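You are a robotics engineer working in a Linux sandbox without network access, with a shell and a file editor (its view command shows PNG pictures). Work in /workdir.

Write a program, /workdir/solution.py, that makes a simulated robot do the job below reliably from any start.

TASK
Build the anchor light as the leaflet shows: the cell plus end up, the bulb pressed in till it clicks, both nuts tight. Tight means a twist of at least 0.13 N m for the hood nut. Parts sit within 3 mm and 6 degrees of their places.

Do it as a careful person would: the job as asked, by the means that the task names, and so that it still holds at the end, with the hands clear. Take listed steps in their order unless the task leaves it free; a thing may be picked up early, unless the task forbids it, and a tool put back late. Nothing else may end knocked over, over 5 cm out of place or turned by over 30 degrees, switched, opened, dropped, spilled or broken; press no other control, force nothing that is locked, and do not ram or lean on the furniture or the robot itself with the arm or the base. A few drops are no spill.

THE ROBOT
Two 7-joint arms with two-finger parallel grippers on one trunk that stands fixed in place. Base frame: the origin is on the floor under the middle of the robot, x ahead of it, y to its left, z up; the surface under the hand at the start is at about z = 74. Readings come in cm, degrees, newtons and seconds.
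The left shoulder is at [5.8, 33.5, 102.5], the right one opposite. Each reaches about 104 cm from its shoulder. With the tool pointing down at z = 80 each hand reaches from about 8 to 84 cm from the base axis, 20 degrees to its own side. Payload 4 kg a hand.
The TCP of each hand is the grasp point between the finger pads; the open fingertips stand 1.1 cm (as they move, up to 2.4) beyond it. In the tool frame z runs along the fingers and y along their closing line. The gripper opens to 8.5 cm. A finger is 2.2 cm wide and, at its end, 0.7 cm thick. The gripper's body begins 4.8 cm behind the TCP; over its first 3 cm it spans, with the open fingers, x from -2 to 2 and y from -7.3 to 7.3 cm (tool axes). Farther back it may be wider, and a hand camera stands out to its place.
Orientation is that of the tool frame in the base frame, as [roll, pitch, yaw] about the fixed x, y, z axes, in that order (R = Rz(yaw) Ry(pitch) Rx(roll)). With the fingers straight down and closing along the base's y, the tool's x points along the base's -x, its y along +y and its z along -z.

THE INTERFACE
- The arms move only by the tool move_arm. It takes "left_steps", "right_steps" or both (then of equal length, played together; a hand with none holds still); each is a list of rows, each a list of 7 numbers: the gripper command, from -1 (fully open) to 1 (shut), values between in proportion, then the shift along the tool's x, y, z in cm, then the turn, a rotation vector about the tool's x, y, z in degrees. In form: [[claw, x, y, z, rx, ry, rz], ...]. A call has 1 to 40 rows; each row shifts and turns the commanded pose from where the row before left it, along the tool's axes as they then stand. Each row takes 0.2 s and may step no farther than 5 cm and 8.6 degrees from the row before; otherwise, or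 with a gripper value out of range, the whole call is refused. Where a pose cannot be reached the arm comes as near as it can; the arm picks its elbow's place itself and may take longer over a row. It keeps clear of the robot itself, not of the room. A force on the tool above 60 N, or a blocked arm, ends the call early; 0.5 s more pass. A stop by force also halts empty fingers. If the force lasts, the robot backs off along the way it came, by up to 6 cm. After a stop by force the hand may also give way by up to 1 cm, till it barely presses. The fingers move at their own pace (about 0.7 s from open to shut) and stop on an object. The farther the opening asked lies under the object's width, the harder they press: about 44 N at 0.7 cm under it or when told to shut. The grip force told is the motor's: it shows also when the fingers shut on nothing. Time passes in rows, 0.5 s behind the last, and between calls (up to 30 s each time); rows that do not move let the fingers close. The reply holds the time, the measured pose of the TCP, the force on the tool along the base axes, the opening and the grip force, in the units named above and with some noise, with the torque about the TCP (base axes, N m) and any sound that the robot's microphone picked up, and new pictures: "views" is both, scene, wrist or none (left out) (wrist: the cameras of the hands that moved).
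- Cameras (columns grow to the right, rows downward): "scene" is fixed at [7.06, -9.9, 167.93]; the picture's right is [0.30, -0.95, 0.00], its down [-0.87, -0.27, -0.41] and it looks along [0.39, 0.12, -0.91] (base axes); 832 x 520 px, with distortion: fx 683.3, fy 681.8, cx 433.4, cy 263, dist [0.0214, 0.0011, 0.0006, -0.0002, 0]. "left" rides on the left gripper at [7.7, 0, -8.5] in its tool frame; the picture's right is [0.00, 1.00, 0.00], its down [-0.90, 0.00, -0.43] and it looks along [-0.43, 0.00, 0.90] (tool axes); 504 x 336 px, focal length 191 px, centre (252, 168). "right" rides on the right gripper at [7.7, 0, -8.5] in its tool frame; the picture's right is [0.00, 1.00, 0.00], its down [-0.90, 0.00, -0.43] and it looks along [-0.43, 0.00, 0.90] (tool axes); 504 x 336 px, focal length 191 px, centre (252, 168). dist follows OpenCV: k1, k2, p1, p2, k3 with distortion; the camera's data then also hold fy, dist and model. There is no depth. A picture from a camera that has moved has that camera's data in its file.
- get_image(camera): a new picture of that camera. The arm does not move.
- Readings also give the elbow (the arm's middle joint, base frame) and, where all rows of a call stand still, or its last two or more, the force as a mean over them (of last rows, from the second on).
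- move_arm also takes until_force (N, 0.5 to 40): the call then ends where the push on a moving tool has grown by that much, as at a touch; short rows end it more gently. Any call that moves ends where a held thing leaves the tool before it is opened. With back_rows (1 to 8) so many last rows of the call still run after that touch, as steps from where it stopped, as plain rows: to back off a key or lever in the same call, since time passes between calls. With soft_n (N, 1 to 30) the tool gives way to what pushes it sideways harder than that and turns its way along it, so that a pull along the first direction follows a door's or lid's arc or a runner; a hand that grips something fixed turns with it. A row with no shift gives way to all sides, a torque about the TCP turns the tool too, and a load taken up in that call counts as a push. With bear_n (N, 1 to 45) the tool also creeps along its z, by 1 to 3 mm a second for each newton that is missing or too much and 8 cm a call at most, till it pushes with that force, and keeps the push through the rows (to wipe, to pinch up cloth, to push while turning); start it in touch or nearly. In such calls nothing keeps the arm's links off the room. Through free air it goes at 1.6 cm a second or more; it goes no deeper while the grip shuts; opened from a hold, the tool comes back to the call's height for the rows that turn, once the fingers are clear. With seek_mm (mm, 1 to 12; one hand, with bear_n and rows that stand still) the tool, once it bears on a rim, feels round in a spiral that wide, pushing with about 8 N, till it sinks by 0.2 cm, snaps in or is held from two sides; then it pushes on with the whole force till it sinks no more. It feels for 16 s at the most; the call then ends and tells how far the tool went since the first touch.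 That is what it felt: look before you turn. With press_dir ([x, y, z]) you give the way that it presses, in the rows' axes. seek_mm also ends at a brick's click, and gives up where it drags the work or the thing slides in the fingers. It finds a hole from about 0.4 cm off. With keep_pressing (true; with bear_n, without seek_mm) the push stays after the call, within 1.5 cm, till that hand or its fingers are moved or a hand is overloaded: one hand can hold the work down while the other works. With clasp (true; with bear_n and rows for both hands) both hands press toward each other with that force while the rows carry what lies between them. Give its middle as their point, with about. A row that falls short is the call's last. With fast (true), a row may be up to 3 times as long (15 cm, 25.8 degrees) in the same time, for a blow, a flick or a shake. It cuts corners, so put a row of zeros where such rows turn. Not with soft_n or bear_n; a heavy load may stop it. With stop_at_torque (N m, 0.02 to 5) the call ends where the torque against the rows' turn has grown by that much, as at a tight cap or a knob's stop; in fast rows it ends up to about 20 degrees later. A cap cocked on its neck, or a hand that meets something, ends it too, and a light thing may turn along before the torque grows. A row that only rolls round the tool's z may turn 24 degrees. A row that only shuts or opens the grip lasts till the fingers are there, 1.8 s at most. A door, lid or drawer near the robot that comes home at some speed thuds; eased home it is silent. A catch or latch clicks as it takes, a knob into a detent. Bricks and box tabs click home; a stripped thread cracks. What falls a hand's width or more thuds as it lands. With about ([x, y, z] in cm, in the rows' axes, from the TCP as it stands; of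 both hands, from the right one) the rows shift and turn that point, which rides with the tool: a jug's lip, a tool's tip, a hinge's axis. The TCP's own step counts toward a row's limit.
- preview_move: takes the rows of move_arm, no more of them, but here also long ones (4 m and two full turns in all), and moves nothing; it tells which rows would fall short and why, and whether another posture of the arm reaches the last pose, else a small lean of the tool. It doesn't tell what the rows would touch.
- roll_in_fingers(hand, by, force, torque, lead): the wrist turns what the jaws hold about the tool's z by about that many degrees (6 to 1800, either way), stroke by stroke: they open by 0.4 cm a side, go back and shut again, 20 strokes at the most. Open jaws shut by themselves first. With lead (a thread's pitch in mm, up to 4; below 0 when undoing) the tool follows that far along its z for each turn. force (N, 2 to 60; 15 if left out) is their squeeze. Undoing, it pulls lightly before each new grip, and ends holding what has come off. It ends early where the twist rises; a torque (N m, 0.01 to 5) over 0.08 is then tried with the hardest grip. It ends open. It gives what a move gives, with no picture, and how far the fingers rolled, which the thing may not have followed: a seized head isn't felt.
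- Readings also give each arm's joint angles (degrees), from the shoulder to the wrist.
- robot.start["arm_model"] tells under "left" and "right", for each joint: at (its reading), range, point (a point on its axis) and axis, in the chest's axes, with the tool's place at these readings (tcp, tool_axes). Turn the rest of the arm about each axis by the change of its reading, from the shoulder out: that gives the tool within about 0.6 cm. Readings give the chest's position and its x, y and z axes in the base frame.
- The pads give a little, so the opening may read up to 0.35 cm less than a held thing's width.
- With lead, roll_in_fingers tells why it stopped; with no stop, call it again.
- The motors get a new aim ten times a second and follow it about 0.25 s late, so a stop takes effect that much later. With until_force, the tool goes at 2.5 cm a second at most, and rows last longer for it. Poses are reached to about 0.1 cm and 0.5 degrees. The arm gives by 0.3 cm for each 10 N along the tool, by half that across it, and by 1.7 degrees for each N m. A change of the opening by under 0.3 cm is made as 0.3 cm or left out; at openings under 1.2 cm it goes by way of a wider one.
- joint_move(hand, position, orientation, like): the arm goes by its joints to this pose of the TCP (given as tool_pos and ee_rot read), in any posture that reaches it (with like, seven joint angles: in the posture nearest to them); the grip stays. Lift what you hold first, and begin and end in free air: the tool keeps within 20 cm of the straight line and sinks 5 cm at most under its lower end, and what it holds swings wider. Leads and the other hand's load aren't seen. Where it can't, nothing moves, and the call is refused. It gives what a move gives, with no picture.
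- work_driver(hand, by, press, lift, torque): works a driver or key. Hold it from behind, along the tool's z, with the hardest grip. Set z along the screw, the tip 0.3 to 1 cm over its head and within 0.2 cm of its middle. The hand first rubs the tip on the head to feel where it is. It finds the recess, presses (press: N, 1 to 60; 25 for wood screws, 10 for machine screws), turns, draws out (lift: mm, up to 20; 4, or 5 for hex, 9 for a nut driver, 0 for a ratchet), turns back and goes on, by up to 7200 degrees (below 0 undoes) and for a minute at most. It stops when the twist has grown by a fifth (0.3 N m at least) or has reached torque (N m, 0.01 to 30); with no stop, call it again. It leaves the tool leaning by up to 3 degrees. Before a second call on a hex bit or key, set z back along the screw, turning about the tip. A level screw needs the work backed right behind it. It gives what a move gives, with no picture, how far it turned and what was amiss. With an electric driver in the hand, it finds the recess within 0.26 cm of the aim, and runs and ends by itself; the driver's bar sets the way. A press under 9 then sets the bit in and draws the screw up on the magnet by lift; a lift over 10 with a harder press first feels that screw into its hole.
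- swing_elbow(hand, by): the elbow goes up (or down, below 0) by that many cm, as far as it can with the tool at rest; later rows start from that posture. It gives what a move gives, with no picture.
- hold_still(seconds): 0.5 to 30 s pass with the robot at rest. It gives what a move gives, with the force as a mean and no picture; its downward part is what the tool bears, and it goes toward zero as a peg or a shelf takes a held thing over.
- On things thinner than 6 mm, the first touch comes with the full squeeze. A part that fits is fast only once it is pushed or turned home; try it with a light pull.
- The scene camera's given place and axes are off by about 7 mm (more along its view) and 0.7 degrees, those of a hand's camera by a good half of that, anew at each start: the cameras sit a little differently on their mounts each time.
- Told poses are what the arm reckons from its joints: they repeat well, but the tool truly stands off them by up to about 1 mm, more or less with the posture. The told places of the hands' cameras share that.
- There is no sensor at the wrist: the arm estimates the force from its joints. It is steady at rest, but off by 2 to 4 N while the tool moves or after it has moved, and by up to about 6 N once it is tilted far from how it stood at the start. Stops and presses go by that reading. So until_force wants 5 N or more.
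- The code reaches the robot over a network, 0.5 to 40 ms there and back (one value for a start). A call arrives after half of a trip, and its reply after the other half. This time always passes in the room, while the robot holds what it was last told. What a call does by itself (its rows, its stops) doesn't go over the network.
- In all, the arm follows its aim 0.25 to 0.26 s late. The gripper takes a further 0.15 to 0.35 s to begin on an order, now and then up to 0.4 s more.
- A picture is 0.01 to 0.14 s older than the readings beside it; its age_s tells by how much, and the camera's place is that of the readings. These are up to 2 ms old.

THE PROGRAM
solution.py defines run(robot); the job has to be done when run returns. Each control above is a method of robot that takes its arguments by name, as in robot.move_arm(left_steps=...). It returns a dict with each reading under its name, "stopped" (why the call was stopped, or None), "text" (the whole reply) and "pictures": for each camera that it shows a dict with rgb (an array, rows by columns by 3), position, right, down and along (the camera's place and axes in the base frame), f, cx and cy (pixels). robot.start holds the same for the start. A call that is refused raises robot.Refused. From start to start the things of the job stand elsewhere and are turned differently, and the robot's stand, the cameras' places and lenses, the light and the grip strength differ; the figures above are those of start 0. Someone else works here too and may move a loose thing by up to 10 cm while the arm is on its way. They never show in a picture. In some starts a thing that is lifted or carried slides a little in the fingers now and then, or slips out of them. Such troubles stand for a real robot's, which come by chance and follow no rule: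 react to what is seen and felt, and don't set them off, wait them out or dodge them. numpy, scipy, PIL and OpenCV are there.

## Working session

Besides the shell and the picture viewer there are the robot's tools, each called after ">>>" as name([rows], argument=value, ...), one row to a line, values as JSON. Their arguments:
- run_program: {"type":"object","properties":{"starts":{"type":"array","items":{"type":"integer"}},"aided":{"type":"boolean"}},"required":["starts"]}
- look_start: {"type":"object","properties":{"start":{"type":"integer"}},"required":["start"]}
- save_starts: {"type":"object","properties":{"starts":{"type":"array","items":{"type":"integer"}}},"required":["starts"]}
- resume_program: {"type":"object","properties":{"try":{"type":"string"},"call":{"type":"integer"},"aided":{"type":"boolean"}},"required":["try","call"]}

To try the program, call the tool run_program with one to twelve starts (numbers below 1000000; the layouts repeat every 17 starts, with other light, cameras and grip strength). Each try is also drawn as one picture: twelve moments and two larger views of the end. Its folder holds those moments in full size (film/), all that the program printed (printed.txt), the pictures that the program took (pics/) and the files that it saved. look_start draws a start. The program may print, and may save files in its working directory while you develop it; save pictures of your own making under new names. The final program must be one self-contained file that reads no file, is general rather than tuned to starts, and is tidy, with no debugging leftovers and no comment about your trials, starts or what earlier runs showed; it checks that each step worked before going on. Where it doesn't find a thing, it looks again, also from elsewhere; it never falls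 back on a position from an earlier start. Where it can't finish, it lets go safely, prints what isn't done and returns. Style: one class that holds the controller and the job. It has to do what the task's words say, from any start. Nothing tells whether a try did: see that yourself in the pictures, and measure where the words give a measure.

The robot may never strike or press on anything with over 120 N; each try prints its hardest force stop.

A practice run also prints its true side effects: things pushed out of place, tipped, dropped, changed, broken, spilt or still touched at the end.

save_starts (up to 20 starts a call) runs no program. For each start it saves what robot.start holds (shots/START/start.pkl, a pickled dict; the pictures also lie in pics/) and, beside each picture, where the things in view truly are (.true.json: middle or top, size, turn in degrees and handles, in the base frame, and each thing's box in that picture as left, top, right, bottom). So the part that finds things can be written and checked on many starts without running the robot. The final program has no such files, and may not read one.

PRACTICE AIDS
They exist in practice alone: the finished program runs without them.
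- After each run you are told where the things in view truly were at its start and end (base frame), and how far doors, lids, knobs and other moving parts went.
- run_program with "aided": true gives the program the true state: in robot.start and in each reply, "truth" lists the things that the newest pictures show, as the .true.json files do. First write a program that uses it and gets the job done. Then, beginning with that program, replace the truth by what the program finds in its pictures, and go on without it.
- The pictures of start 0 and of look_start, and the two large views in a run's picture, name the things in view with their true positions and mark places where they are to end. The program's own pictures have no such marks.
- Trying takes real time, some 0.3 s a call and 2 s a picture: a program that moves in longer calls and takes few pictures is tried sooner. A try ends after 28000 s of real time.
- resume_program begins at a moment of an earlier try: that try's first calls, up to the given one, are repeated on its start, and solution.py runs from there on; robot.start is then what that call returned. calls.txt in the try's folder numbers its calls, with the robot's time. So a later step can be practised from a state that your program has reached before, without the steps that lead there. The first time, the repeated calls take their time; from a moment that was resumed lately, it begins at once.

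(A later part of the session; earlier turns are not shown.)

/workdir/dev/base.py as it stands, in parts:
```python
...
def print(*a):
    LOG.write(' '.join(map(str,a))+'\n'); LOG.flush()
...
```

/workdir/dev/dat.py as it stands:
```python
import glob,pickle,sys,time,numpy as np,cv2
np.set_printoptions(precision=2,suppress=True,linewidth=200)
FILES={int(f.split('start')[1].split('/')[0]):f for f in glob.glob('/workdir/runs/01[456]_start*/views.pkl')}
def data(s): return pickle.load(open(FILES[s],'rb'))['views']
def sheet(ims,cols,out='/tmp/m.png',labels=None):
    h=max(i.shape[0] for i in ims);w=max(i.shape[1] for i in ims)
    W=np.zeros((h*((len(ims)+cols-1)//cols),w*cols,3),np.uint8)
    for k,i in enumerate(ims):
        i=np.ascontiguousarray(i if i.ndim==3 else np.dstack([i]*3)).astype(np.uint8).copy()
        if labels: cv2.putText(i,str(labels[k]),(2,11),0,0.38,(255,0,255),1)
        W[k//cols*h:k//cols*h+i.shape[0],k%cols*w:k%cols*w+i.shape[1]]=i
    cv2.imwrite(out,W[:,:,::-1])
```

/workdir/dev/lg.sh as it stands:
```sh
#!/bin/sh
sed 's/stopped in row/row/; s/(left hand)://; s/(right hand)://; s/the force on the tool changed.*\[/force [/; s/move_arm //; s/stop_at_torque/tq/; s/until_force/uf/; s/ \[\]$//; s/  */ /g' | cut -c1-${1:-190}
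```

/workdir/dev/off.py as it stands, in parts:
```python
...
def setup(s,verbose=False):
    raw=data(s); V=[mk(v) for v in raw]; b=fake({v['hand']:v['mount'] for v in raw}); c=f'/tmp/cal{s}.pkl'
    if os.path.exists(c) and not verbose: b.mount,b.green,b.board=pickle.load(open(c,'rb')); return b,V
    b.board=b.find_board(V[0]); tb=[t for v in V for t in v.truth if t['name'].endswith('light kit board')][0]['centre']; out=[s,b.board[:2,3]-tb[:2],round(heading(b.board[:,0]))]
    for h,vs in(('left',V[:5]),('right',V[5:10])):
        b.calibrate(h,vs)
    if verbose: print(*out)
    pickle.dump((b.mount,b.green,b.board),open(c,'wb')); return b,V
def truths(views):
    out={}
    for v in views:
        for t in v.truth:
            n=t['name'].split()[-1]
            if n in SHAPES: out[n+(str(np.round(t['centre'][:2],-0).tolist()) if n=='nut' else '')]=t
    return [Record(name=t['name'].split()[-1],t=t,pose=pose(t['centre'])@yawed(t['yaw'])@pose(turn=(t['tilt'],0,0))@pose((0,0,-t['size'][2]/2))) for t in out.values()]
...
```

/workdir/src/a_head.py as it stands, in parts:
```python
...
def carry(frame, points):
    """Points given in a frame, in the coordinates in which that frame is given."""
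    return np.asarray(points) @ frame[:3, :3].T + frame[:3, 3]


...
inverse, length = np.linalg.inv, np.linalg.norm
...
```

```bash
cd /workdir; ls runs | tail -12; cat dev/off.py; cat /tmp/c3.py; cat dev/state.py; d=$(ls -d runs/*start36 | tail -1); cat $d/log.txt | dev/lg.sh | sed -n '1,400p' | grep -n "PLAN\|TROUBLE\|settle\|confirm" | head -80
```

```text
016_start32
016_start33
017_start17
018_start17
018_start21
019_start21
020_start34
020_start35
021_start36
021_start37
021_start39
021_start52
import sys; sys.path.insert(0,'/workdir/dev')
from dat import *
import os
exec(''.join(open('/workdir/src/'+f).read() for f in sorted(os.listdir('/workdir/src')) if f.endswith('.py')))
def mk(v): return Record(hand=v['hand'],tool=v['tool'],gap=v['gap'],f=191.1,centre=np.array([251.5,167.5]),rgb=v['rgb'].astype(np.float32),maps=None,tag=v['tag'],truth=v['truth'])
def fake(mounts):
    b=AnchorLightBuilder.__new__(AnchorLightBuilder); b.mount=dict(mounts); b.green={}; b.board=None; b.things=[]; b.held=None; return b
def setup(s,verbose=False):
    raw=data(s); V=[mk(v) for v in raw]; b=fake({v['hand']:v['mount'] for v in raw}); c=f'/tmp/cal{s}.pkl'
    if os.path.exists(c) and not verbose: b.mount,b.green,b.board=pickle.load(open(c,'rb')); return b,V
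    b.board=b.find_board(V[0]); tb=[t for v in V for t in v.truth if t['name'].endswith('light kit board')][0]['centre']; out=[s,b.board[:2,3]-tb[:2],round(heading(b.board[:,0]))]
    for h,vs in(('left',V[:5]),('right',V[5:10])):
        b.calibrate(h,vs)
    if verbose: print(*out)
    pickle.dump((b.mount,b.green,b.board),open(c,'wb')); return b,V
def truths(views):
    out={}
    for v in views:
        for t in v.truth:
            n=t['name'].split()[-1]
            if n in SHAPES: out[n+(str(np.round(t['centre'][:2],-0).tolist()) if n=='nut' else '')]=t
    return [Record(name=t['name'].split()[-1],t=t,pose=pose(t['centre'])@yawed(t['yaw'])@pose(turn=(t['tilt'],0,0))@pose((0,0,-t['size'][2]/2))) for t in out.values()]
def overlay(b,v,things,c,half=None,size=300):
    u=b.pixels(v,np.array(c,float)); d=length(b.camera(v)[:3,3]-c); half=int(half*191/d); k=size/(2*half)
    M=np.array([[k,0,size/2-k*u[0]],[0,k,size/2-k*u[1]]]); im=cv2.warpAffine(v.rgb,M,(size,size),flags=cv2.INTER_CUBIC); im=(255*(np.clip(im,0,255)/255)**.8).astype(np.uint8)
    for t in things:
        for p in b.pixels(v,b.sighting(t,v).points)@M[:,:2].T+M[:,2]: cv2.circle(im,(int(p[0]*8),int(p[1]*8)),6,(255,0,0),-1,cv2.LINE_AA,3)
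    return im[::-1,::-1]
def load(run):
    import glob
    d=pickle.load(open(glob.glob(f'/workdir/runs/{run}*/views.pkl')[0],'rb')); b=fake(d['mount']); b.green=d['green']; b.board=d['board']; V=[]
    for v in d['views']:
        r=Record(hand=v['hand'],tool=v['tool'],gap=v['gap'],f=191.1,centre=np.array([251.5,167.5]),rgb=cv2.imdecode(v['png'],1).astype(np.float32) if len(d['views'])<120 or len(V)<60 else None,maps=None,tag=v['tag'],truth=v['truth'],time=v['time'])
        r.things=[Record(name=n,pose=(v['tool']@ih if ih is not None else p),held=ih is not None,seated=se) for n,p,ih,se in v['things']]; V.append(r)
    return b,V
def full(b,v,k=1.0):
    b.things=v.things; im=cv2.resize(v.rgb,None,fx=k,fy=k,interpolation=cv2.INTER_CUBIC); im=(255*(np.clip(im,0,255)/255)**.85).astype(np.uint8)
    for t in v.things:
        for p in (b.pixels(v,b.sighting(t,v).points)+.5)*k-.5: cv2.circle(im,(int(p[0]*8),int(p[1]*8)),5,(255,0,0),-1,cv2.LINE_AA,3)
    return im
import pickle,sys,glob
d=pickle.load(open(glob.glob(f'/workdir/runs/{sys.argv[1]}*/views.pkl')[0],'rb'))
for i in range(int(sys.argv[2]),min(int(sys.argv[3]),len(d['views']))):
    v=d['views'][i]
    print(i,v['tag'],v['hand'][0],v['time'],v['tool'][:3,3].round(1),' ; '.join(f"{t['name'].split()[-1]} {t['centre']} y{t['yaw']:.0f} t{t['tilt']}" for t in v['truth'] if t['name'].split()[-1] in sys.argv[4:]))
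"""usage: state.py run view -> prints code that defines resumed(robot) -> Dev with the state at that view"""
import sys,pickle,glob,base64
d=pickle.load(open(glob.glob(f'/workdir/runs/{sys.argv[1]}*/views.pkl')[0],'rb')); v=d['views'][int(sys.argv[2])]
s=dict(mount=d['mount'],green=d['green'],board=d['board'],things=v['things'])
print(f'''
import base64
def resumed(robot,seated=()):
    s=pickle.loads(base64.b64decode({base64.b64encode(pickle.dumps(s))!r}))
    b=Dev.__new__(Dev); b.robot=robot; b.readings=dict(robot.start); b.snapped=False; b.held=None
    b.call('hold_still',seconds=0.5); b.opening={{h:b.gap(h) for h in SIDE}}
    b.mount,b.green,b.board=s['mount'],s['green'],s['board']
    b.things=[Record(name=n,pose=p) for n,p,ih,se in s['things']]
    b.light=[t for t,(n,p,ih,se) in zip(b.things,s['things']) if se or n in seated]
    return b
''')
3: settle base v10 0.64 [46.59 -9.97 82.42] err [0.09 0.03 0.02] tilt 0/0 yaw 0.0
12:PLAN cell right seats=False [25.81 0.5 76.8 ] lean 35 yaw -0 cost 3.2 open 5.5 -> [55.84 6.89 79.37] lean 55 yaw -80 cost 2.7 open 4.5 7.8s t=108.3
13: settle cell v13 0.52 [27.28 0.52 75.63] err [0.18 0.02 0.03] tilt 90/90
21:PLAN cell left seats=True [55.52 8.07 81.93] lean 0 yaw 133 cost 0.6 open 5.5 -> [46.59 -9.97 82.5 ] lean 0 yaw 100 cost 10.0 open 4.5 5.6s t=155.2
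22: settle cell v17 0.17 [54.99 7.6 77.92] err [6.99 4.5 0.02] tilt 0/0
23:TROUBLE RuntimeError: the cell has been moved 163.6
26:PLAN cell right seats=True [48.07 3.09 81.96] lean 0 yaw -123 cost 0.6 open 5.5 -> [46.59 -9.97 82.5 ] lean 0 yaw -100 cost 9.0 open 4.5 5.9s t=191.7
27: settle cell v22 0.73 [48.13 3.13 77.97] err [0.13 0.03 0.07] tilt 1/0
37: confirm cell v24 0.61 err [ 0.08 -0. 0.11] tilt 0/0
38: confirm cell v24 0.33 err [ 0.08 -0. 0.11] tilt 0/0
40:PLAN deck right seats=True [ 32.64 -18.37 79.99] lean 0 yaw -106 cost 1.2 open 4.6 -> [46.59 -9.91 85.03] lean 0 yaw -100 cost 0.1 open 3.6 4.8s t=243.5
41: settle deck v27 0.78 [ 32.67 -18.4 76.85] err [ 0.07 0. -0.05] tilt 0/0 yaw -0.3
51: confirm deck v29 0.66 err [ 0.11 -0.01 0.07] tilt 0/0 yaw 0.2
52: confirm deck v29 0.50 err [ 0.11 -0.01 0.07] tilt 0/0 yaw 0.2
54:PLAN bulb left seats=True [48.22 14.9 77.53] lean 45 yaw 261 cost 6.2 open 4.1 -> [44.95 -9.92 86.59] lean 45 yaw 180 cost 6.4 open 3.1 3.7s t=288.0
55: settle bulb v32 0.55 [47.97 13. 75.9 ] err [-0.03 0.1 0.1 ] tilt 90/91
65: confirm bulb v34 0.49 err [-0.08 -0.01 0.01] tilt 0/0
66: confirm bulb v34 0.48 err [-0.08 -0.01 0.01] tilt 0/0
73:PLAN lens right seats=True [ 57.1 -40.73 80.38] lean 0 yaw -149 cost 0.2 open 7.7 -> [46.42 -9.91 88.58] lean 0 yaw -120 cost 0.2 open 6.7 3.3s t=355.4
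74: settle lens v37 0.78 [ 57.07 -40.77 77.09] err [ 0.07 -0.07 -0.01] tilt 0/0
84: confirm lens v39 0.65 err [0.11 0.05 0.07] tilt 0/0
85: confirm lens v39 0.52 err [0.11 0.05 0.07] tilt 0/0
87:PLAN hood right seats=True [ 41.46 -41.76 78.58] lean 0 yaw -160 cost 0.6 open 5.1 -> [46.62 -9.96 92.5 ] lean 0 yaw -120 cost 0.3 open 4.1 3.3s t=396.4
88: settle hood v42 0.69 [ 41.38 -41.78 75.66] err [-0.02 -0.08 -0.14] tilt 0/0 yaw 1.3
98: confirm hood v44 0.66 err [0.08 0.02 0.06] tilt 0/0 yaw 0.2
99: confirm hood v44 0.46 err [0.08 0.02 0.06] tilt 0/0 yaw 0.2
101:PLAN nut right seats=True [ 51.37 -21.83 78.15] lean 0 yaw -186 cost 0.1 open 4.2 -> [ 46.6 -14.09 92.61] lean 0 yaw -45 cost 3.0 open 3.2 6.1s t=434.6
102: settle nut v47 0.63 [ 51.4 -21.82 75.89] err [ 0.1 -0.02 -0.01] tilt 0/0
124: confirm nut v49 0.61 err [0. 0.05 0.09] tilt 0/0
125: confirm nut v49 0.38 err [0. 0.05 0.09] tilt 0/0
127:PLAN nut right seats=True [ 47.14 -18.9 78.16] lean 0 yaw -219 cost 13.5 open 4.2 -> [46.63 -5.85 92.59] lean 0 yaw -45 cost 3.1 open 3.2 6.1s t=581.0
128: settle nut v52 0.58 [ 47.07 -18.81 75.9 ] err [ 0.07 0.09 -0. ] tilt 0/0
154:TROUBLE RuntimeError: the nut is not in the fingers 682.1
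157:TROUBLE RuntimeError: no hand can get at the nut 722.3
159:PLAN nut right seats=False [ 53.17 -10.18 77.71] lean 35 yaw -7 cost 12.8 open 4.2 -> [ 55.63 -23.35 77.69] lean 35 yaw -90 cost 2.3 open 3.2 1.3s t=738.4
160: settle nut v61 0.46 [51.83 -9.91 75.95] err [ 0.13 -0.01 0.05] tilt 90/94
169:PLAN nut right seats=False [ 55.67 -22.65 77.76] lean 0 yaw -78 cost 0.4 open 4.2 -> [ 50.61 -25.26 77.77] lean 0 yaw -150 cost 0.1 open 3.2 3.9s t=783.3
170: settle nut v65 0.52 [ 55.6 -22.22 75.91] err [-0. -0.42 0.01] tilt 90/90
179:PLAN nut right seats=False [ 50.97 -25.09 77.76] lean 0 yaw -169 cost 0.1 open 4.2 -> [46.12 4.74 77.77] lean 0 yaw -150 cost 0.4 open 3.2 3.7s t=816.9
180: settle nut v69 0.50 [ 51.44 -25.01 75.91] err [-0.06 -0.31 0.01] tilt 90/90
188:PLAN nut left seats=False [45.09 4.35 77.56] lean 45 yaw 29 cost 4.0 open 4.2 -> [ 49.53 -24.68 77.6 ] lean 45 yaw 170 cost 2.7 open 3.2 4.0s t=865.0
189: settle nut v73 0.53 [46.5 5.2 75.9] err [-0. 0.1 0. ] tilt 90/90
197:PLAN nut right seats=True [ 51.32 -25.19 78.16] lean 0 yaw -141 cost 0.0 open 4.2 -> [46.59 -6.23 92.59] lean 0 yaw -45 cost 3.1 open 3.2 4.7s t=917.9
198: settle nut v77 0.69 [ 51.29 -25.2 75.91] err [ 0.09 -0.1 0.01] tilt 0/0
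234:TROUBLE RuntimeError: the nut jams on its thread 1115.6
239:PLAN nut right seats=True [ 51.31 -24.77 78.17] lean 0 yaw -138 cost 0.0 open 4.2 -> [46.61 -6.09 92.59] lean 0 yaw -45 cost 3.1 open 3.2 4.7s t=1143.1
240: settle nut v83 0.69 [ 51.3 -24.74 75.91] err [ 0.1 -0.04 0.01] tilt 0/0
266:TROUBLE RuntimeError: the nut jams on its thread 1313.1
272:PLAN nut right seats=True [ 51.15 -25.02 78.17] lean 0 yaw -140 cost 0.0 open 4.2 -> [46.51 -5.92 92.59] lean 0 yaw -45 cost 3.1 open 3.2 4.0s t=1341.3
273: settle nut v88 0.68 [ 51.14 -25. 75.92] err [0.14 0. 0.02] tilt 0/0
299:TROUBLE RuntimeError: the nut jams on its thread 1508.6
305:PLAN nut right seats=True [ 51.19 -25.07 78.17] lean 0 yaw -135 cost 0.0 open 4.2 -> [46.5 -5.92 92.61] lean 0 yaw -45 cost 3.1 open 3.2 5.0s t=1536.4
306: settle nut v93 0.69 [ 51.17 -25.05 75.91] err [ 0.07 -0.05 0.01] tilt 0/0
332:TROUBLE RuntimeError: the nut jams on its thread 1704.6
337:TROUBLE NoneType: None 1725.2
```

```bash
cd /workdir; d=runs/021_start36; cat $d/log.txt | dev/lg.sh | sed -n '124,160p'; ls $d; python3 /tmp/c3.py 021_start36 49 56 base hood nut lens; grep -n "" $d/calls.txt | awk -F'[ :]+' '{print}' | sed -n '1,3p'; grep -n " 5[6-9][0-9]\.\| 60[0-9]\.\| 61[0-9]\." $d/calls.txt | head -40
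```

```text
 confirm nut v49 0.61 err [0. 0.05 0.09] tilt 0/0
 confirm nut v49 0.38 err [0. 0.05 0.09] tilt 0/0
 search nut r13 v51 0.80 [ 47.14 -18.9 75.91] tilt 0 err [ 0.14 -0. 0.01] tilt 0/0 1.0s
PLAN nut right seats=True [ 47.14 -18.9 78.16] lean 0 yaw -219 cost 13.5 open 4.2 -> [46.63 -5.85 92.59] lean 0 yaw -45 cost 3.1 open 3.2 6.1s t=581.0
 settle nut v52 0.58 [ 47.07 -18.81 75.9 ] err [ 0.07 0.09 -0. ] tilt 0/0
 lower -0.08 [-0.09 -0. ]
 gap 2.04 38.0 Tz 0.16 yaw -206
 gap 2.04 37.6 Tz -0.13 yaw -206
 gap 2.04 38.1 Tz 0.18 yaw -45
 fit/watch nut v53 0.46 moved [0.01 0.01 0.17] [0.01 0.85 0.01] err [ 0.16 -0.07 -0.21] tilt 1/0
 fit/seat base v53 0.47 moved [-0.05 -0.39 0. ] [-0.08 0.03 -0.09] err [ 0.05 -0.04 -0.28] tilt 0/2 yaw -2.3
 {'uf': 7} right [46.65 -6.32 93.1 ] F [0.7, 1.2, 0.9] Tz 0.26 g 2.04 t 616.5 | row 7 force
 lower 1.23 [ 0.03 -0.05]
 {'uf': 9} right [46.6 -6.29 93.1 ] F [1.0, 1.8, 0.4] Tz 0.02 g 2.04 t 617.7 | row 4 force
 lower 1.23 [-0.02 -0.02]
 {'bear_n': 12, 'seek_mm': 3} right [46.69 -5.98 92.46] F [-0.5, 3.5, 1.0] Tz 0.14 g 2.04 t 622.7 | row 6 it sank and bears again, or is held from two
 {'uf': 7} right [46.69 -5.98 92.46] F [-0.6, 3.4, 1.1] Tz 0.16 g 2.04 t 623.9 | row 3 force
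 lower 1.40 [0. 0.]
 gap 2.04 36.7 Tz 0.15 yaw -46
 fit/watch nut v54 0.37 moved [-0.01 0.01 -0. ] [0.01 0.68 0. ] err [ 0.17 -0.08 -0.17] tilt 1/2
 gap 2.04 36.7 Tz 0.15 yaw -46
 {'tq': 0.37} right [46.69 -6.04 92.5 ] F [3.5, 3.7, 0.7] Tz -0.22 g 1.95 t 638.9 | 
 gap 1.95 33.2 Tz -0.22 yaw -45
 {'tq': 0.37} right [46.5 -6.1 92.48] F [0.9, 4.0, -0.7] Tz -0.06 g 1.91 t 641.1 | row 5 the torque grew by the amount asked; the com
 gap 2.08 42.7 Tz -0.19 yaw -45
 {'tq': 0.37} right [46.57 -6.15 92.42] F [0.2, 2.7, -0.8] Tz 0.0 g 2.08 t 648.3 | row 4 the torque grew by the amount asked; the com
 gap 2.08 41.8 Tz 0.07 yaw -45
 gap 2.08 42.4 Tz -0.08 yaw -46
 {} right [46.47 -6.54 92.44] F [1.6, 2.6, 2.6] Tz 0.01 g 1.24 t 682.1 | ['heard: thud']
 gap 1.24 0.0 Tz 0.01 yaw -45
TROUBLE RuntimeError: the nut is not in the fingers 682.1
 search nut r13 v56 0.48 [ 51.91 -10.09 75.92] tilt 90 err [ 0.21 -0.19 0.02] tilt 90/94 0.7s
 search nut r13 v58 0.50 [ 51.8 -10.05 75.93] tilt 90 err [ 0.1 -0.15 0.03] tilt 90/94 1.3s
TROUBLE RuntimeError: no hand can get at the nut 722.3
 search nut r13 v60 0.52 [ 51.79 -10.01 75.93] tilt 90 err [ 0.09 -0.11 0.03] tilt 90/94 1.0s
PLAN nut right seats=False [ 53.17 -10.18 77.71] lean 35 yaw -7 cost 12.8 open 4.2 -> [ 55.63 -23.35 77.69] lean 35 yaw -90 cost 2.3 open 3.2 1.3s t=738.4
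 settle nut v61 0.46 [51.83 -9.91 75.95] err [ 0.13 -0.01 0.05] tilt 90/94
calls.txt
film
film.png
log.txt
pics
printed.txt
solution.py
views.pkl
49 confirm r 569.2 [ 46.6 -14.   97.2] lens [46.6, -10.0, 85.2] y-173 t0 ; hood [46.6, -9.9, 89.6] y90 t0 ; nut [46.6, -14.1, 89.8] y142 t0 ; nut [47.0, -18.9, 75.9] y-151 t0 ; base [46.5, -10.0, 82.4] y-90 t0
50 inspect r 576.6 [ 46.4 -20.2  88.9] lens [46.6, -10.0, 85.2] y-173 t0 ; hood [46.6, -9.9, 89.6] y90 t0 ; nut [46.6, -14.1, 89.8] y142 t0 ; nut [47.0, -18.9, 75.9] y-151 t0 ; base [46.5, -10.0, 82.4] y-90 t0
51 inspect r 581.0 [ 48.4 -19.6  88.9] lens [46.6, -10.0, 85.2] y-173 t0 ; hood [46.6, -9.9, 89.6] y90 t0 ; nut [46.6, -14.1, 89.8] y142 t0 ; nut [47.0, -18.9, 75.9] y-151 t0 ; base [46.5, -10.0, 82.4] y-90 t0
52 pick r 597.3 [ 47.1 -18.9  82.2] lens [46.6, -10.0, 85.2] y-173 t0 ; hood [46.6, -9.9, 89.6] y90 t0 ; nut [46.6, -14.1, 89.8] y142 t0 ; nut [47.0, -18.9, 75.9] y-151 t0 ; base [46.5, -10.0, 82.4] y-90 t0
53 watch r 613.4 [46.7 -5.8 94.6] lens [46.0, -10.3, 85.6] y-167 t5 ; hood [45.6, -10.2, 90.2] y103 t4 ; nut [46.5, -14.1, 90.3] y144 t2 ; nut [46.5, -5.7, 92.5] y10 t0 ; base [46.5, -10.3, 82.7] y-88 t2
54 watch r 624.9 [46.7 -6.  92.5] lens [46.1, -10.3, 85.6] y-168 t4 ; hood [45.8, -10.2, 90.1] y103 t3 ; nut [46.7, -14.1, 90.2] y143 t2 ; nut [46.5, -5.9, 90.3] y14 t2 ; base [46.6, -10.3, 82.6] y-89 t2
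55 inspect l 697.8 [46.6 -4.7 88.9] lens [46.1, -10.0, 85.6] y-169 t3 ; hood [45.7, -10.0, 90.1] y102 t2 ; nut [46.5, -13.9, 90.2] y143 t2 ; nut [51.7, -9.9, 75.9] y91 t94 ; base [46.5, -10.0, 82.6] y-90 t2
1:1 1.6 s move_arm
2:2 15.7 s joint_move
3:3 16.8 s move_arm
273:273 565.5 s move_arm
274:274 566.6 s move_arm
275:275 568.2 s move_arm
276:276 569.2 s hold_still
277:277 569.2 s get_image
278:278 569.4 s preview_move
279:279 573.2 s move_arm
280:280 575.5 s move_arm
281:281 576.6 s hold_still
282:282 576.6 s get_image
283:283 576.6 s preview_move
284:284 580.0 s move_arm
285:285 581.0 s hold_still
286:286 581.0 s get_image
287:287 584.9 s preview_move
288:288 591.0 s move_arm
289:289 596.3 s move_arm
290:290 597.3 s hold_still
291:291 597.4 s get_image
292:292 598.5 s move_arm
293:293 600.6 s move_arm
294:294 602.5 s move_arm
295:295 604.2 s move_arm
296:296 610.0 s move_arm
297:297 612.4 s move_arm
298:298 613.4 s hold_still
299:299 613.4 s get_image
300:300 614.6 s move_arm
301:301 616.5 s move_arm
302:302 617.7 s move_arm
```

```bash
cd /workdir; cat dev/dat.py; cat dev/evalplan.py; cat dev/evalsurvey.py; ls runs; cat runs/021_start39/log.txt | dev/lg.sh | grep -n "PLAN\|TROUBLE\|search\|TWIST" | sed -n '8,80p'
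```

```text
import glob,pickle,sys,time,numpy as np,cv2
np.set_printoptions(precision=2,suppress=True,linewidth=200)
FILES={int(f.split('start')[1].split('/')[0]):f for f in glob.glob('/workdir/runs/01[456]_start*/views.pkl')}
def data(s): return pickle.load(open(FILES[s],'rb'))['views']
def sheet(ims,cols,out='/tmp/m.png',labels=None):
    h=max(i.shape[0] for i in ims);w=max(i.shape[1] for i in ims)
    W=np.zeros((h*((len(ims)+cols-1)//cols),w*cols,3),np.uint8)
    for k,i in enumerate(ims):
        i=np.ascontiguousarray(i if i.ndim==3 else np.dstack([i]*3)).astype(np.uint8).copy()
        if labels: cv2.putText(i,str(labels[k]),(2,11),0,0.38,(255,0,255),1)
        W[k//cols*h:k//cols*h+i.shape[0],k%cols*w:k%cols*w+i.shape[1]]=i
    cv2.imwrite(out,W[:,:,::-1])
exec(open('/workdir/dev/off.py').read())
from multiprocessing import Pool
cv2.setNumThreads(1)
AnchorLightBuilder.reachable=lambda self,hand,*p: True
def world(s):
    c=f'/tmp/world{s}.pkl'; b,V=setup(s); S=V[:10]
    if os.path.exists(c): parts=pickle.load(open(c,'rb'))
    b.light=[Record(name='base',pose=b.board@yawed(90))]; b.things=[Record(name='fixtures',pose=b.board),*b.light]
    if os.path.exists(c): b.things+=parts
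    else:
        parts=[Record(name=n,pose=None) for n in ORDER]
        for p in sorted(parts,key=lambda p:-RADII[p.name]): b.discover(p,S)
        pickle.dump(parts,open(c,'wb'))
    return b,parts
def show(p):
    d=lambda o:f'{np.degrees(np.arccos(min(1,-o.tool[2,2]))):.0f}/{swing_twist(p.hand,o.tool)[3]:.0f}/{o.rooms[:2].min():.1f},{o.rooms[2:].min():.1f}'
    return f'{p.hand[0]} {d(p.start)}{"n" if p.start.opening-W<1.5 else ""}>{d(p.end)}'
def play(b,parts):
    global W
    out=[]
    for p in parts:
        W=PARTS[p.name].width; o=[]
        for k in range(4):
            try: pl=b.plan(p)
            except RuntimeError: o.append('**NOPLAN**'); p.pose=b.seats(p,'left')[0]; break
            o.append(show(pl)); p.pose=pl.end.pose
            if pl.seats: break
        b.light.append(p); out.append(p.name+' '+' + '.join(o))
    return out
def one(s):
    b,parts=world(s); t0=time.time()
    return f'{s} '+' | '.join(play(b,parts))+f' {time.time()-t0:.0f}s'
if __name__=='__main__':
    with Pool(2) as P:
        for r in P.imap(one,[int(a) for a in sys.argv[1:]] or sorted(FILES)): print(r,flush=True)
exec(open('/workdir/dev/off.py').read())
from multiprocessing import Pool
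cv2.setNumThreads(1)
def one(s):
    t0=time.time(); b,V=setup(s); S=V[:10]; T=truths(S); out=[]
    base=Record(name='base',pose=b.board@yawed(90)); b.things=[base,Record(name='fixtures',pose=b.board)]; out.append('base %.2f'%b.settle(base,S))
    for name in sorted(ORDER,key=lambda n:-RADII[n]):
        p=Record(name=name,pose=b.board); sc=b.search(p,S,b.board[:2,3],48); b.things.append(p)
        t=min([t for t in T if t.name==name],key=lambda t:length(centre(t)-centre(p))); e=length(centre(t)-centre(p))
        tilt=round(np.degrees(np.arccos(p.pose[2,2]))); ye=wrap(2*(heading(p.pose[:,0])-t.t['yaw']))/2 if name in EARED else 0
        bad=e>.3 or abs(tilt-t.t['tilt'])>20 or abs(ye)>3
        out.append(f"{name} {sc:.2f}"+(f" **e{e:.1f} t{tilt} y{ye:.0f}**" if bad else ''))
    return f'{s} '+' | '.join(out)+f' {time.time()-t0:.0f}s'
if __name__=='__main__':
    with Pool(2) as P:
        for r in P.imap(one,[int(a) for a in sys.argv[1:]] or sorted(FILES)): print(r,flush=True)
002_start0
003_start0
004_start0
005_start0
006_start0
007_start0
008_start0
009_start0
010_start0
011_start0
011_start4
012_start4
013_start4
014_start19
014_start25
014_start28
015_start17
015_start18
015_start20
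015_start21
015_start22
015_start23
015_start24
016_start26
016_start27
016_start29
016_start30
016_start31
016_start32
016_start33
017_start17
018_start17
018_start21
019_start21
020_start34
020_start35
021_start36
021_start37
021_start39
021_start52
11: search cell r13 v12 0.75 [33.87 15.31 77.85] tilt 0 err [ 0.07 0.01 -0.05] tilt 0/0 1.1s
12:PLAN cell left seats=True [33.88 15.32 81.86] lean 0 yaw 120 cost 0.7 open 5.5 -> [46.55 5.01 82.53] lean 0 yaw 100 cost 9.1 open 4.5 7.1s t=90.5
25: search deck r13 v17 0.72 [30.18 25.61 76.48] tilt 13 err [-0.02 0.01 -0.12] tilt 13/13 yaw 0.1 2.3s
26:PLAN deck right seats=True [29.5 25.61 79.47] lean 13 yaw -92 cost 1.2 open 4.6 -> [46.5 4.91 85.04] lean 0 yaw -100 cost 0.7 open 3.6 6.0s t=152.0
39: search bulb r13 v22 0.54 [44.41 32.42 74.94] tilt 90 err [-0.09 0.02 0.04] tilt 90/90 0.8s
40:PLAN bulb left seats=True [43.74 33.95 76.75] lean 35 yaw 114 cost 5.0 open 4.1 -> [44.83 4.69 86.3 ] lean 55 yaw 10 cost 8.0 open 3.1 1.6s t=197.7
58: search lens r13 v27 0.67 [37.01 -5.39 77.93] tilt 0 err [ 0.01 0.01 -0.07] tilt 0/0 1.0s
59:PLAN lens left seats=True [37.02 -5.38 81.25] lean 0 yaw 122 cost 0.1 open 7.7 -> [46.41 4.99 88.54] lean 0 yaw 120 cost 0.3 open 6.7 7.4s t=272.2
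72: search hood r13 v32 0.76 [50.37 -8.58 76.66] tilt 0 err [ 0.07 0.02 -0.04] tilt 0/0 yaw -0.3 1.4s
73:PLAN hood right seats=True [50.37 -8.58 79.49] lean 0 yaw -127 cost 0.2 open 5.1 -> [46.51 4.98 92.46] lean 0 yaw -140 cost 1.3 open 4.1 4.7s t=314.4
86: search nut r13 v37 0.75 [54.69 11.82 75.91] tilt 0 err [-0.01 0.02 0.01] tilt 0/0 0.9s
87:PLAN nut left seats=True [54.69 11.82 78.15] lean 0 yaw 169 cost 0.8 open 4.2 -> [46.53 9.08 92.57] lean 0 yaw 135 cost 2.2 open 3.2 6.1s t=358.5
114: search nut r13 v42 0.77 [52.87 2.87 75.92] tilt 0 err [-0.03 -0.03 0.02] tilt 0/0 1.0s
115:PLAN nut right seats=False [53.85 2.46 78.2 ] lean 20 yaw -203 cost 3.1 open 4.2 -> [50.12 -9.48 78.19] lean 20 yaw -30 cost 0.9 open 3.2 12.4s t=504.4
124: search nut r13 v46 0.81 [ 51.05 -10.05 75.91] tilt 0 err [ 0.05 -0.05 0.01] tilt 0/0 1.2s
125:PLAN nut right seats=True [ 51.05 -10.05 78.16] lean 0 yaw -134 cost 0.1 open 4.2 -> [46.53 0.89 92.58] lean 0 yaw -45 cost 3.5 open 3.2 5.7s t=558.0
130:TROUBLE RuntimeError: the right arm stopped: row 5 the held thing left the tool; the commanded pose is now the measured one 574.3
131: search nut r13 v49 0.82 [51.33 -9.85 75.91] tilt 0 err [ 0.03 -0.05 0.01] tilt 0/0 1.0s
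132:PLAN nut right seats=True [51.33 -9.84 78.16] lean 0 yaw -129 cost 0.2 open 4.2 -> [46.53 0.89 92.58] lean 0 yaw -45 cost 3.5 open 3.2 5.1s t=584.3
172: TWIST 140 774.7
183: TWIST 4 838.8
197: TWIST 149 886.0
203: TWIST 5 908.8
205:TROUBLE NoneType: None 912.5
```

```bash
cd /workdir; cat > /tmp/lay.py <<'E'
exec(open('/workdir/dev/off.py').read())
for s in sorted(FILES):
    b,V=setup(s); T=truths(V[:10]); base=[t for t in T if t.name=='base'][0]
    print(s,s%17,' | '.join(f"{t.name} t{t.t['tilt']} b{carry(inverse(b.board),t.t['centre'])[:2].round(0).astype(int).tolist()}" for t in sorted(T,key=lambda t:t.name) if t.name!='base'))
E
OMP_NUM_THREADS=1 python3 /tmp/lay.py; sed -n 160,172p runs/021_start39/log.txt | dev/lg.sh;  sed -n 172,205p runs/021_start39/log.txt | dev/lg.sh
```

```text
17 0 bulb t90 b[-10, 27] | cell t0 b[-12, 15] | deck t0 b[11, 13] | hood t0 b[11, 1] | lens t0 b[9, -18] | nut t0 b[-11, -15] | nut t0 b[14, -11]
18 1 bulb t90 b[-4, 21] | cell t0 b[-14, -1] | deck t0 b[-4, 13] | hood t0 b[-8, -29] | lens t0 b[-13, -18] | nut t0 b[14, -5] | nut t0 b[10, 6]
19 2 bulb t90 b[1, 23] | cell t90 b[-20, 10] | deck t0 b[-14, -8] | hood t0 b[-5, -32] | lens t0 b[10, -31] | nut t0 b[5, -12] | nut t0 b[0, -9]
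20 3 bulb t90 b[-14, 22] | cell t0 b[-11, 14] | deck t0 b[2, 18] | hood t0 b[-12, 2] | lens t0 b[-4, -19] | nut t0 b[14, -17] | nut t0 b[-10, -31]
21 4 bulb t90 b[13, 21] | cell t0 b[-15, -7] | deck t0 b[2, 15] | hood t0 b[-12, 8] | lens t0 b[11, 4] | nut t0 b[5, -16] | nut t0 b[1, -19]
22 5 bulb t90 b[-2, 28] | cell t0 b[-13, 10] | deck t13 b[-16, 21] | hood t0 b[4, -14] | lens t0 b[-10, -10] | nut t0 b[8, 7] | nut t0 b[6, -2]
23 6 bulb t90 b[-12, 20] | cell t0 b[1, 15] | deck t0 b[14, 14] | hood t0 b[-13, 1] | lens t0 b[0, -31] | nut t0 b[6, -4] | nut t0 b[5, -10]
24 7 bulb t90 b[-6, 22] | cell t0 b[-14, 2] | deck t0 b[8, 15] | hood t0 b[9, -19] | lens t0 b[-11, -14] | nut t0 b[12, -9] | nut t0 b[0, -14]
25 8 bulb t90 b[1, 27] | cell t0 b[-11, 10] | deck t0 b[-1, 15] | hood t0 b[8, -13] | lens t0 b[-11, 1] | nut t0 b[-4, -32] | nut t0 b[-5, -23]
26 9 bulb t90 b[4, 23] | cell t0 b[-11, 13] | deck t0 b[12, 17] | hood t0 b[12, 3] | lens t0 b[-8, -16] | nut t0 b[-4, -33] | nut t0 b[14, -8]
27 10 bulb t90 b[-3, 20] | cell t0 b[-5, 10] | deck t0 b[-13, 15] | hood t0 b[-5, -33] | lens t0 b[9, -10] | nut t0 b[11, -24] | nut t0 b[14, 6]
28 11 bulb t90 b[-2, 18] | cell t90 b[-20, 11] | deck t0 b[11, 11] | hood t0 b[12, -17] | lens t0 b[-13, 3] | nut t0 b[-3, -16] | nut t0 b[-13, -9]
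29 12 bulb t90 b[-10, 28] | cell t0 b[-6, 16] | deck t0 b[7, 14] | hood t0 b[-9, 2] | lens t0 b[8, -10] | nut t0 b[12, -3] | nut t0 b[-8, -27]
30 13 bulb t90 b[-7, 30] | cell t0 b[13, 16] | deck t0 b[1, 15] | hood t0 b[4, -16] | lens t0 b[-9, -24] | nut t0 b[15, -7] | nut t0 b[13, 0]
31 14 bulb t90 b[-13, 22] | cell t0 b[-6, 9] | deck t0 b[9, 17] | hood t0 b[-4, -11] | lens t0 b[13, 1] | nut t0 b[1, -22] | nut t90 b[14, -26]
32 15 bulb t90 b[-11, 31] | cell t0 b[-14, -3] | deck t0 b[-12, 18] | hood t0 b[11, -8] | lens t0 b[-6, -33] | nut t0 b[14, -16] | nut t0 b[-6, -18]
33 16 bulb t90 b[-14, 26] | cell t0 b[-13, 14] | deck t0 b[-1, 17] | hood t0 b[-10, -1] | lens t0 b[-9, -32] | nut t0 b[-10, -11] | nut t0 b[13, 7]
 gap 1.95 29.4 Tz 0.07 yaw -45
 {'tq': 0.37} right [46.54 0.96 91.95] F [2.4, -1.2, -0.7] Tz 0.05 g 1.95 t 742.0 | row 18 the torque grew by the amount asked; the co
 gap 1.99 29.6 Tz 0.16 yaw -45
 {'tq': 0.27} right [46.45 1.03 91.95] F [-1.7, 0.7, 1.5] Tz 0.02 g 1.95 t 750.3 | row 8 the torque grew by the amount asked; the com
 gap 1.95 29.8 Tz 0.12 yaw -47
 {'tq': 0.27} right [46.35 0.99 91.88] F [0.2, -0.6, -0.1] Tz 0.17 g 1.99 t 756.1 | row 2 the torque grew by the amount asked; the com
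 gap 1.99 30.2 Tz 0.29 yaw -49
 {'tq': 0.27} right [46.43 0.84 91.92] F [1.2, -2.5, 0.7] Tz 0.09 g 1.95 t 763.0 | 
 gap 1.95 29.8 Tz 0.01 yaw -46
 {'tq': 0.27} right [46.38 0.98 91.91] F [1.5, -0.3, 0.9] Tz 0.08 g 1.95 t 770.0 | row 2 the torque grew by the amount asked; the com
 gap 1.95 30.1 Tz 0.1 yaw -49
 {'tq': 0.27} right [46.36 1. 91.91] F [-0.2, -1.2, 0.3] Tz 0.16 g 1.95 t 774.7 | row 2 the torque grew by the amount asked; the com
 TWIST 140 774.7
 TWIST 140 774.7
 state hood [46.5, 4.9, 89.6] y89 t1 ; nut [46.5, 9.1, 89.8] y68 t0 ; nut [46.4, 0.9, 89.7] y-71 t0 ; base [46.5, 5.0, 82.4] y-91 t0
 {'tq': 0.37} left [46.42 9.23 92.03] F [-1.4, -1.2, 3.1] Tz 0.12 g 1.95 t 803.1 | 
 gap 1.95 29.6 Tz 0.12 yaw 135
 {'tq': 0.37} left [46.49 9.07 91.88] F [-0.5, -0.4, 0.6] Tz 0.09 g 1.95 t 817.7 | 
 gap 1.95 29.9 Tz 0.09 yaw 134
 {'tq': 0.37} left [46.36 9.25 91.8 ] F [0.1, -2.6, -0.9] Tz 0.23 g 1.99 t 829.1 | row 27 the torque grew by the amount asked; the com
 gap 1.95 29.2 Tz -0.04 yaw 135
 {'tq': 0.27} left [46.4 9.2 91.79] F [-0.2, -1.0, 0.1] Tz -0.1 g 1.95 t 834.1 | row 2 the torque grew by the amount asked; the comm
 gap 1.95 29.2 Tz -0.15 yaw 131
 {'tq': 0.27} left [46.45 9.13 91.78] F [-0.8, 0.5, 1.5] Tz 0.01 g 1.95 t 838.8 | row 2 the torque grew by the amount asked; the comm
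 TWIST 4 838.8
 state hood [46.5, 5.0, 89.6] y89 t0 ; nut [46.5, 9.1, 89.7] y-24 t0 ; nut [46.4, 0.9, 89.7] y-69 t0 ; base [46.4, 5.0, 82.4] y-91 t0
 gap 1.95 29.8 Tz 0.08 yaw -45
 {'tq': 0.27} right [46.4 0.99 91.86] F [-0.7, 1.1, 2.3] Tz 0.2 g 1.95 t 856.9 | row 3 the torque grew by the amount asked; the com
 gap 1.95 29.8 Tz 0.29 yaw -50
 {'tq': 0.27} right [46.42 0.94 91.96] F [0.6, -0.1, 1.5] Tz 0.09 g 1.95 t 864.3 | 
 gap 1.95 30.1 Tz 0.11 yaw -46
 {'tq': 0.27} right [46.38 0.99 91.94] F [0.2, -2.0, 0.2] Tz 0.23 g 1.99 t 871.3 | row 3 the torque grew by the amount asked; the com
 gap 1.99 34.6 Tz 0.2 yaw -53
 {'tq': 0.27} right [46.43 0.96 91.95] F [1.7, 0.2, -0.1] Tz 0.05 g 2.04 t 876.7 | row 8 the torque grew by the amount asked; the com
 gap 2.04 39.3 Tz 0.08 yaw -55
 {'tq': 0.27} right [46.35 1.05 91.92] F [-1.6, 1.4, 1.3] Tz 0.15 g 2.04 t 881.9 | row 2 the torque grew by the amount asked; the com
 gap 2.04 39.7 Tz 0.15 yaw -56
 {'tq': 0.27} right [46.42 1. 91.94] F [-0.7, -0.8, 0.0] Tz -0.07 g 2.08 t 886.0 | row 2 the torque grew by the amount asked; the com
 TWIST 149 886.0
 state hood [46.5, 5.0, 89.6] y89 t0 ; nut [46.5, 9.1, 89.7] y-24 t0 ; nut [46.4, 0.9, 89.7] y-69 t0 ; base [46.4, 5.0, 82.4] y-91 t0
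 gap 1.95 29.8 Tz -0.05 yaw 134
 {'tq': 0.27} left [46.43 9.18 91.82] F [-1.6, -0.9, -0.1] Tz 0.01 g 1.95 t 903.8 | row 2 the torque grew by the amount asked; the comm
 gap 1.95 29.7 Tz -0.03 yaw 131
 {'tq': 0.27} left [46.43 9.19 91.82] F [-2.0, -0.1, 1.2] Tz 0.13 g 1.99 t 908.8 | row 2 the torque grew by the amount asked; the comm
 TWIST 5 908.8
 state hood [46.5, 5.0, 89.6] y89 t0 ; nut [46.5, 9.1, 89.7] y-24 t0 ; nut [46.4, 0.9, 89.7] y-69 t0 ; base [46.4, 5.0, 82.4] y-91 t0
TROUBLE NoneType: None 912.5
```

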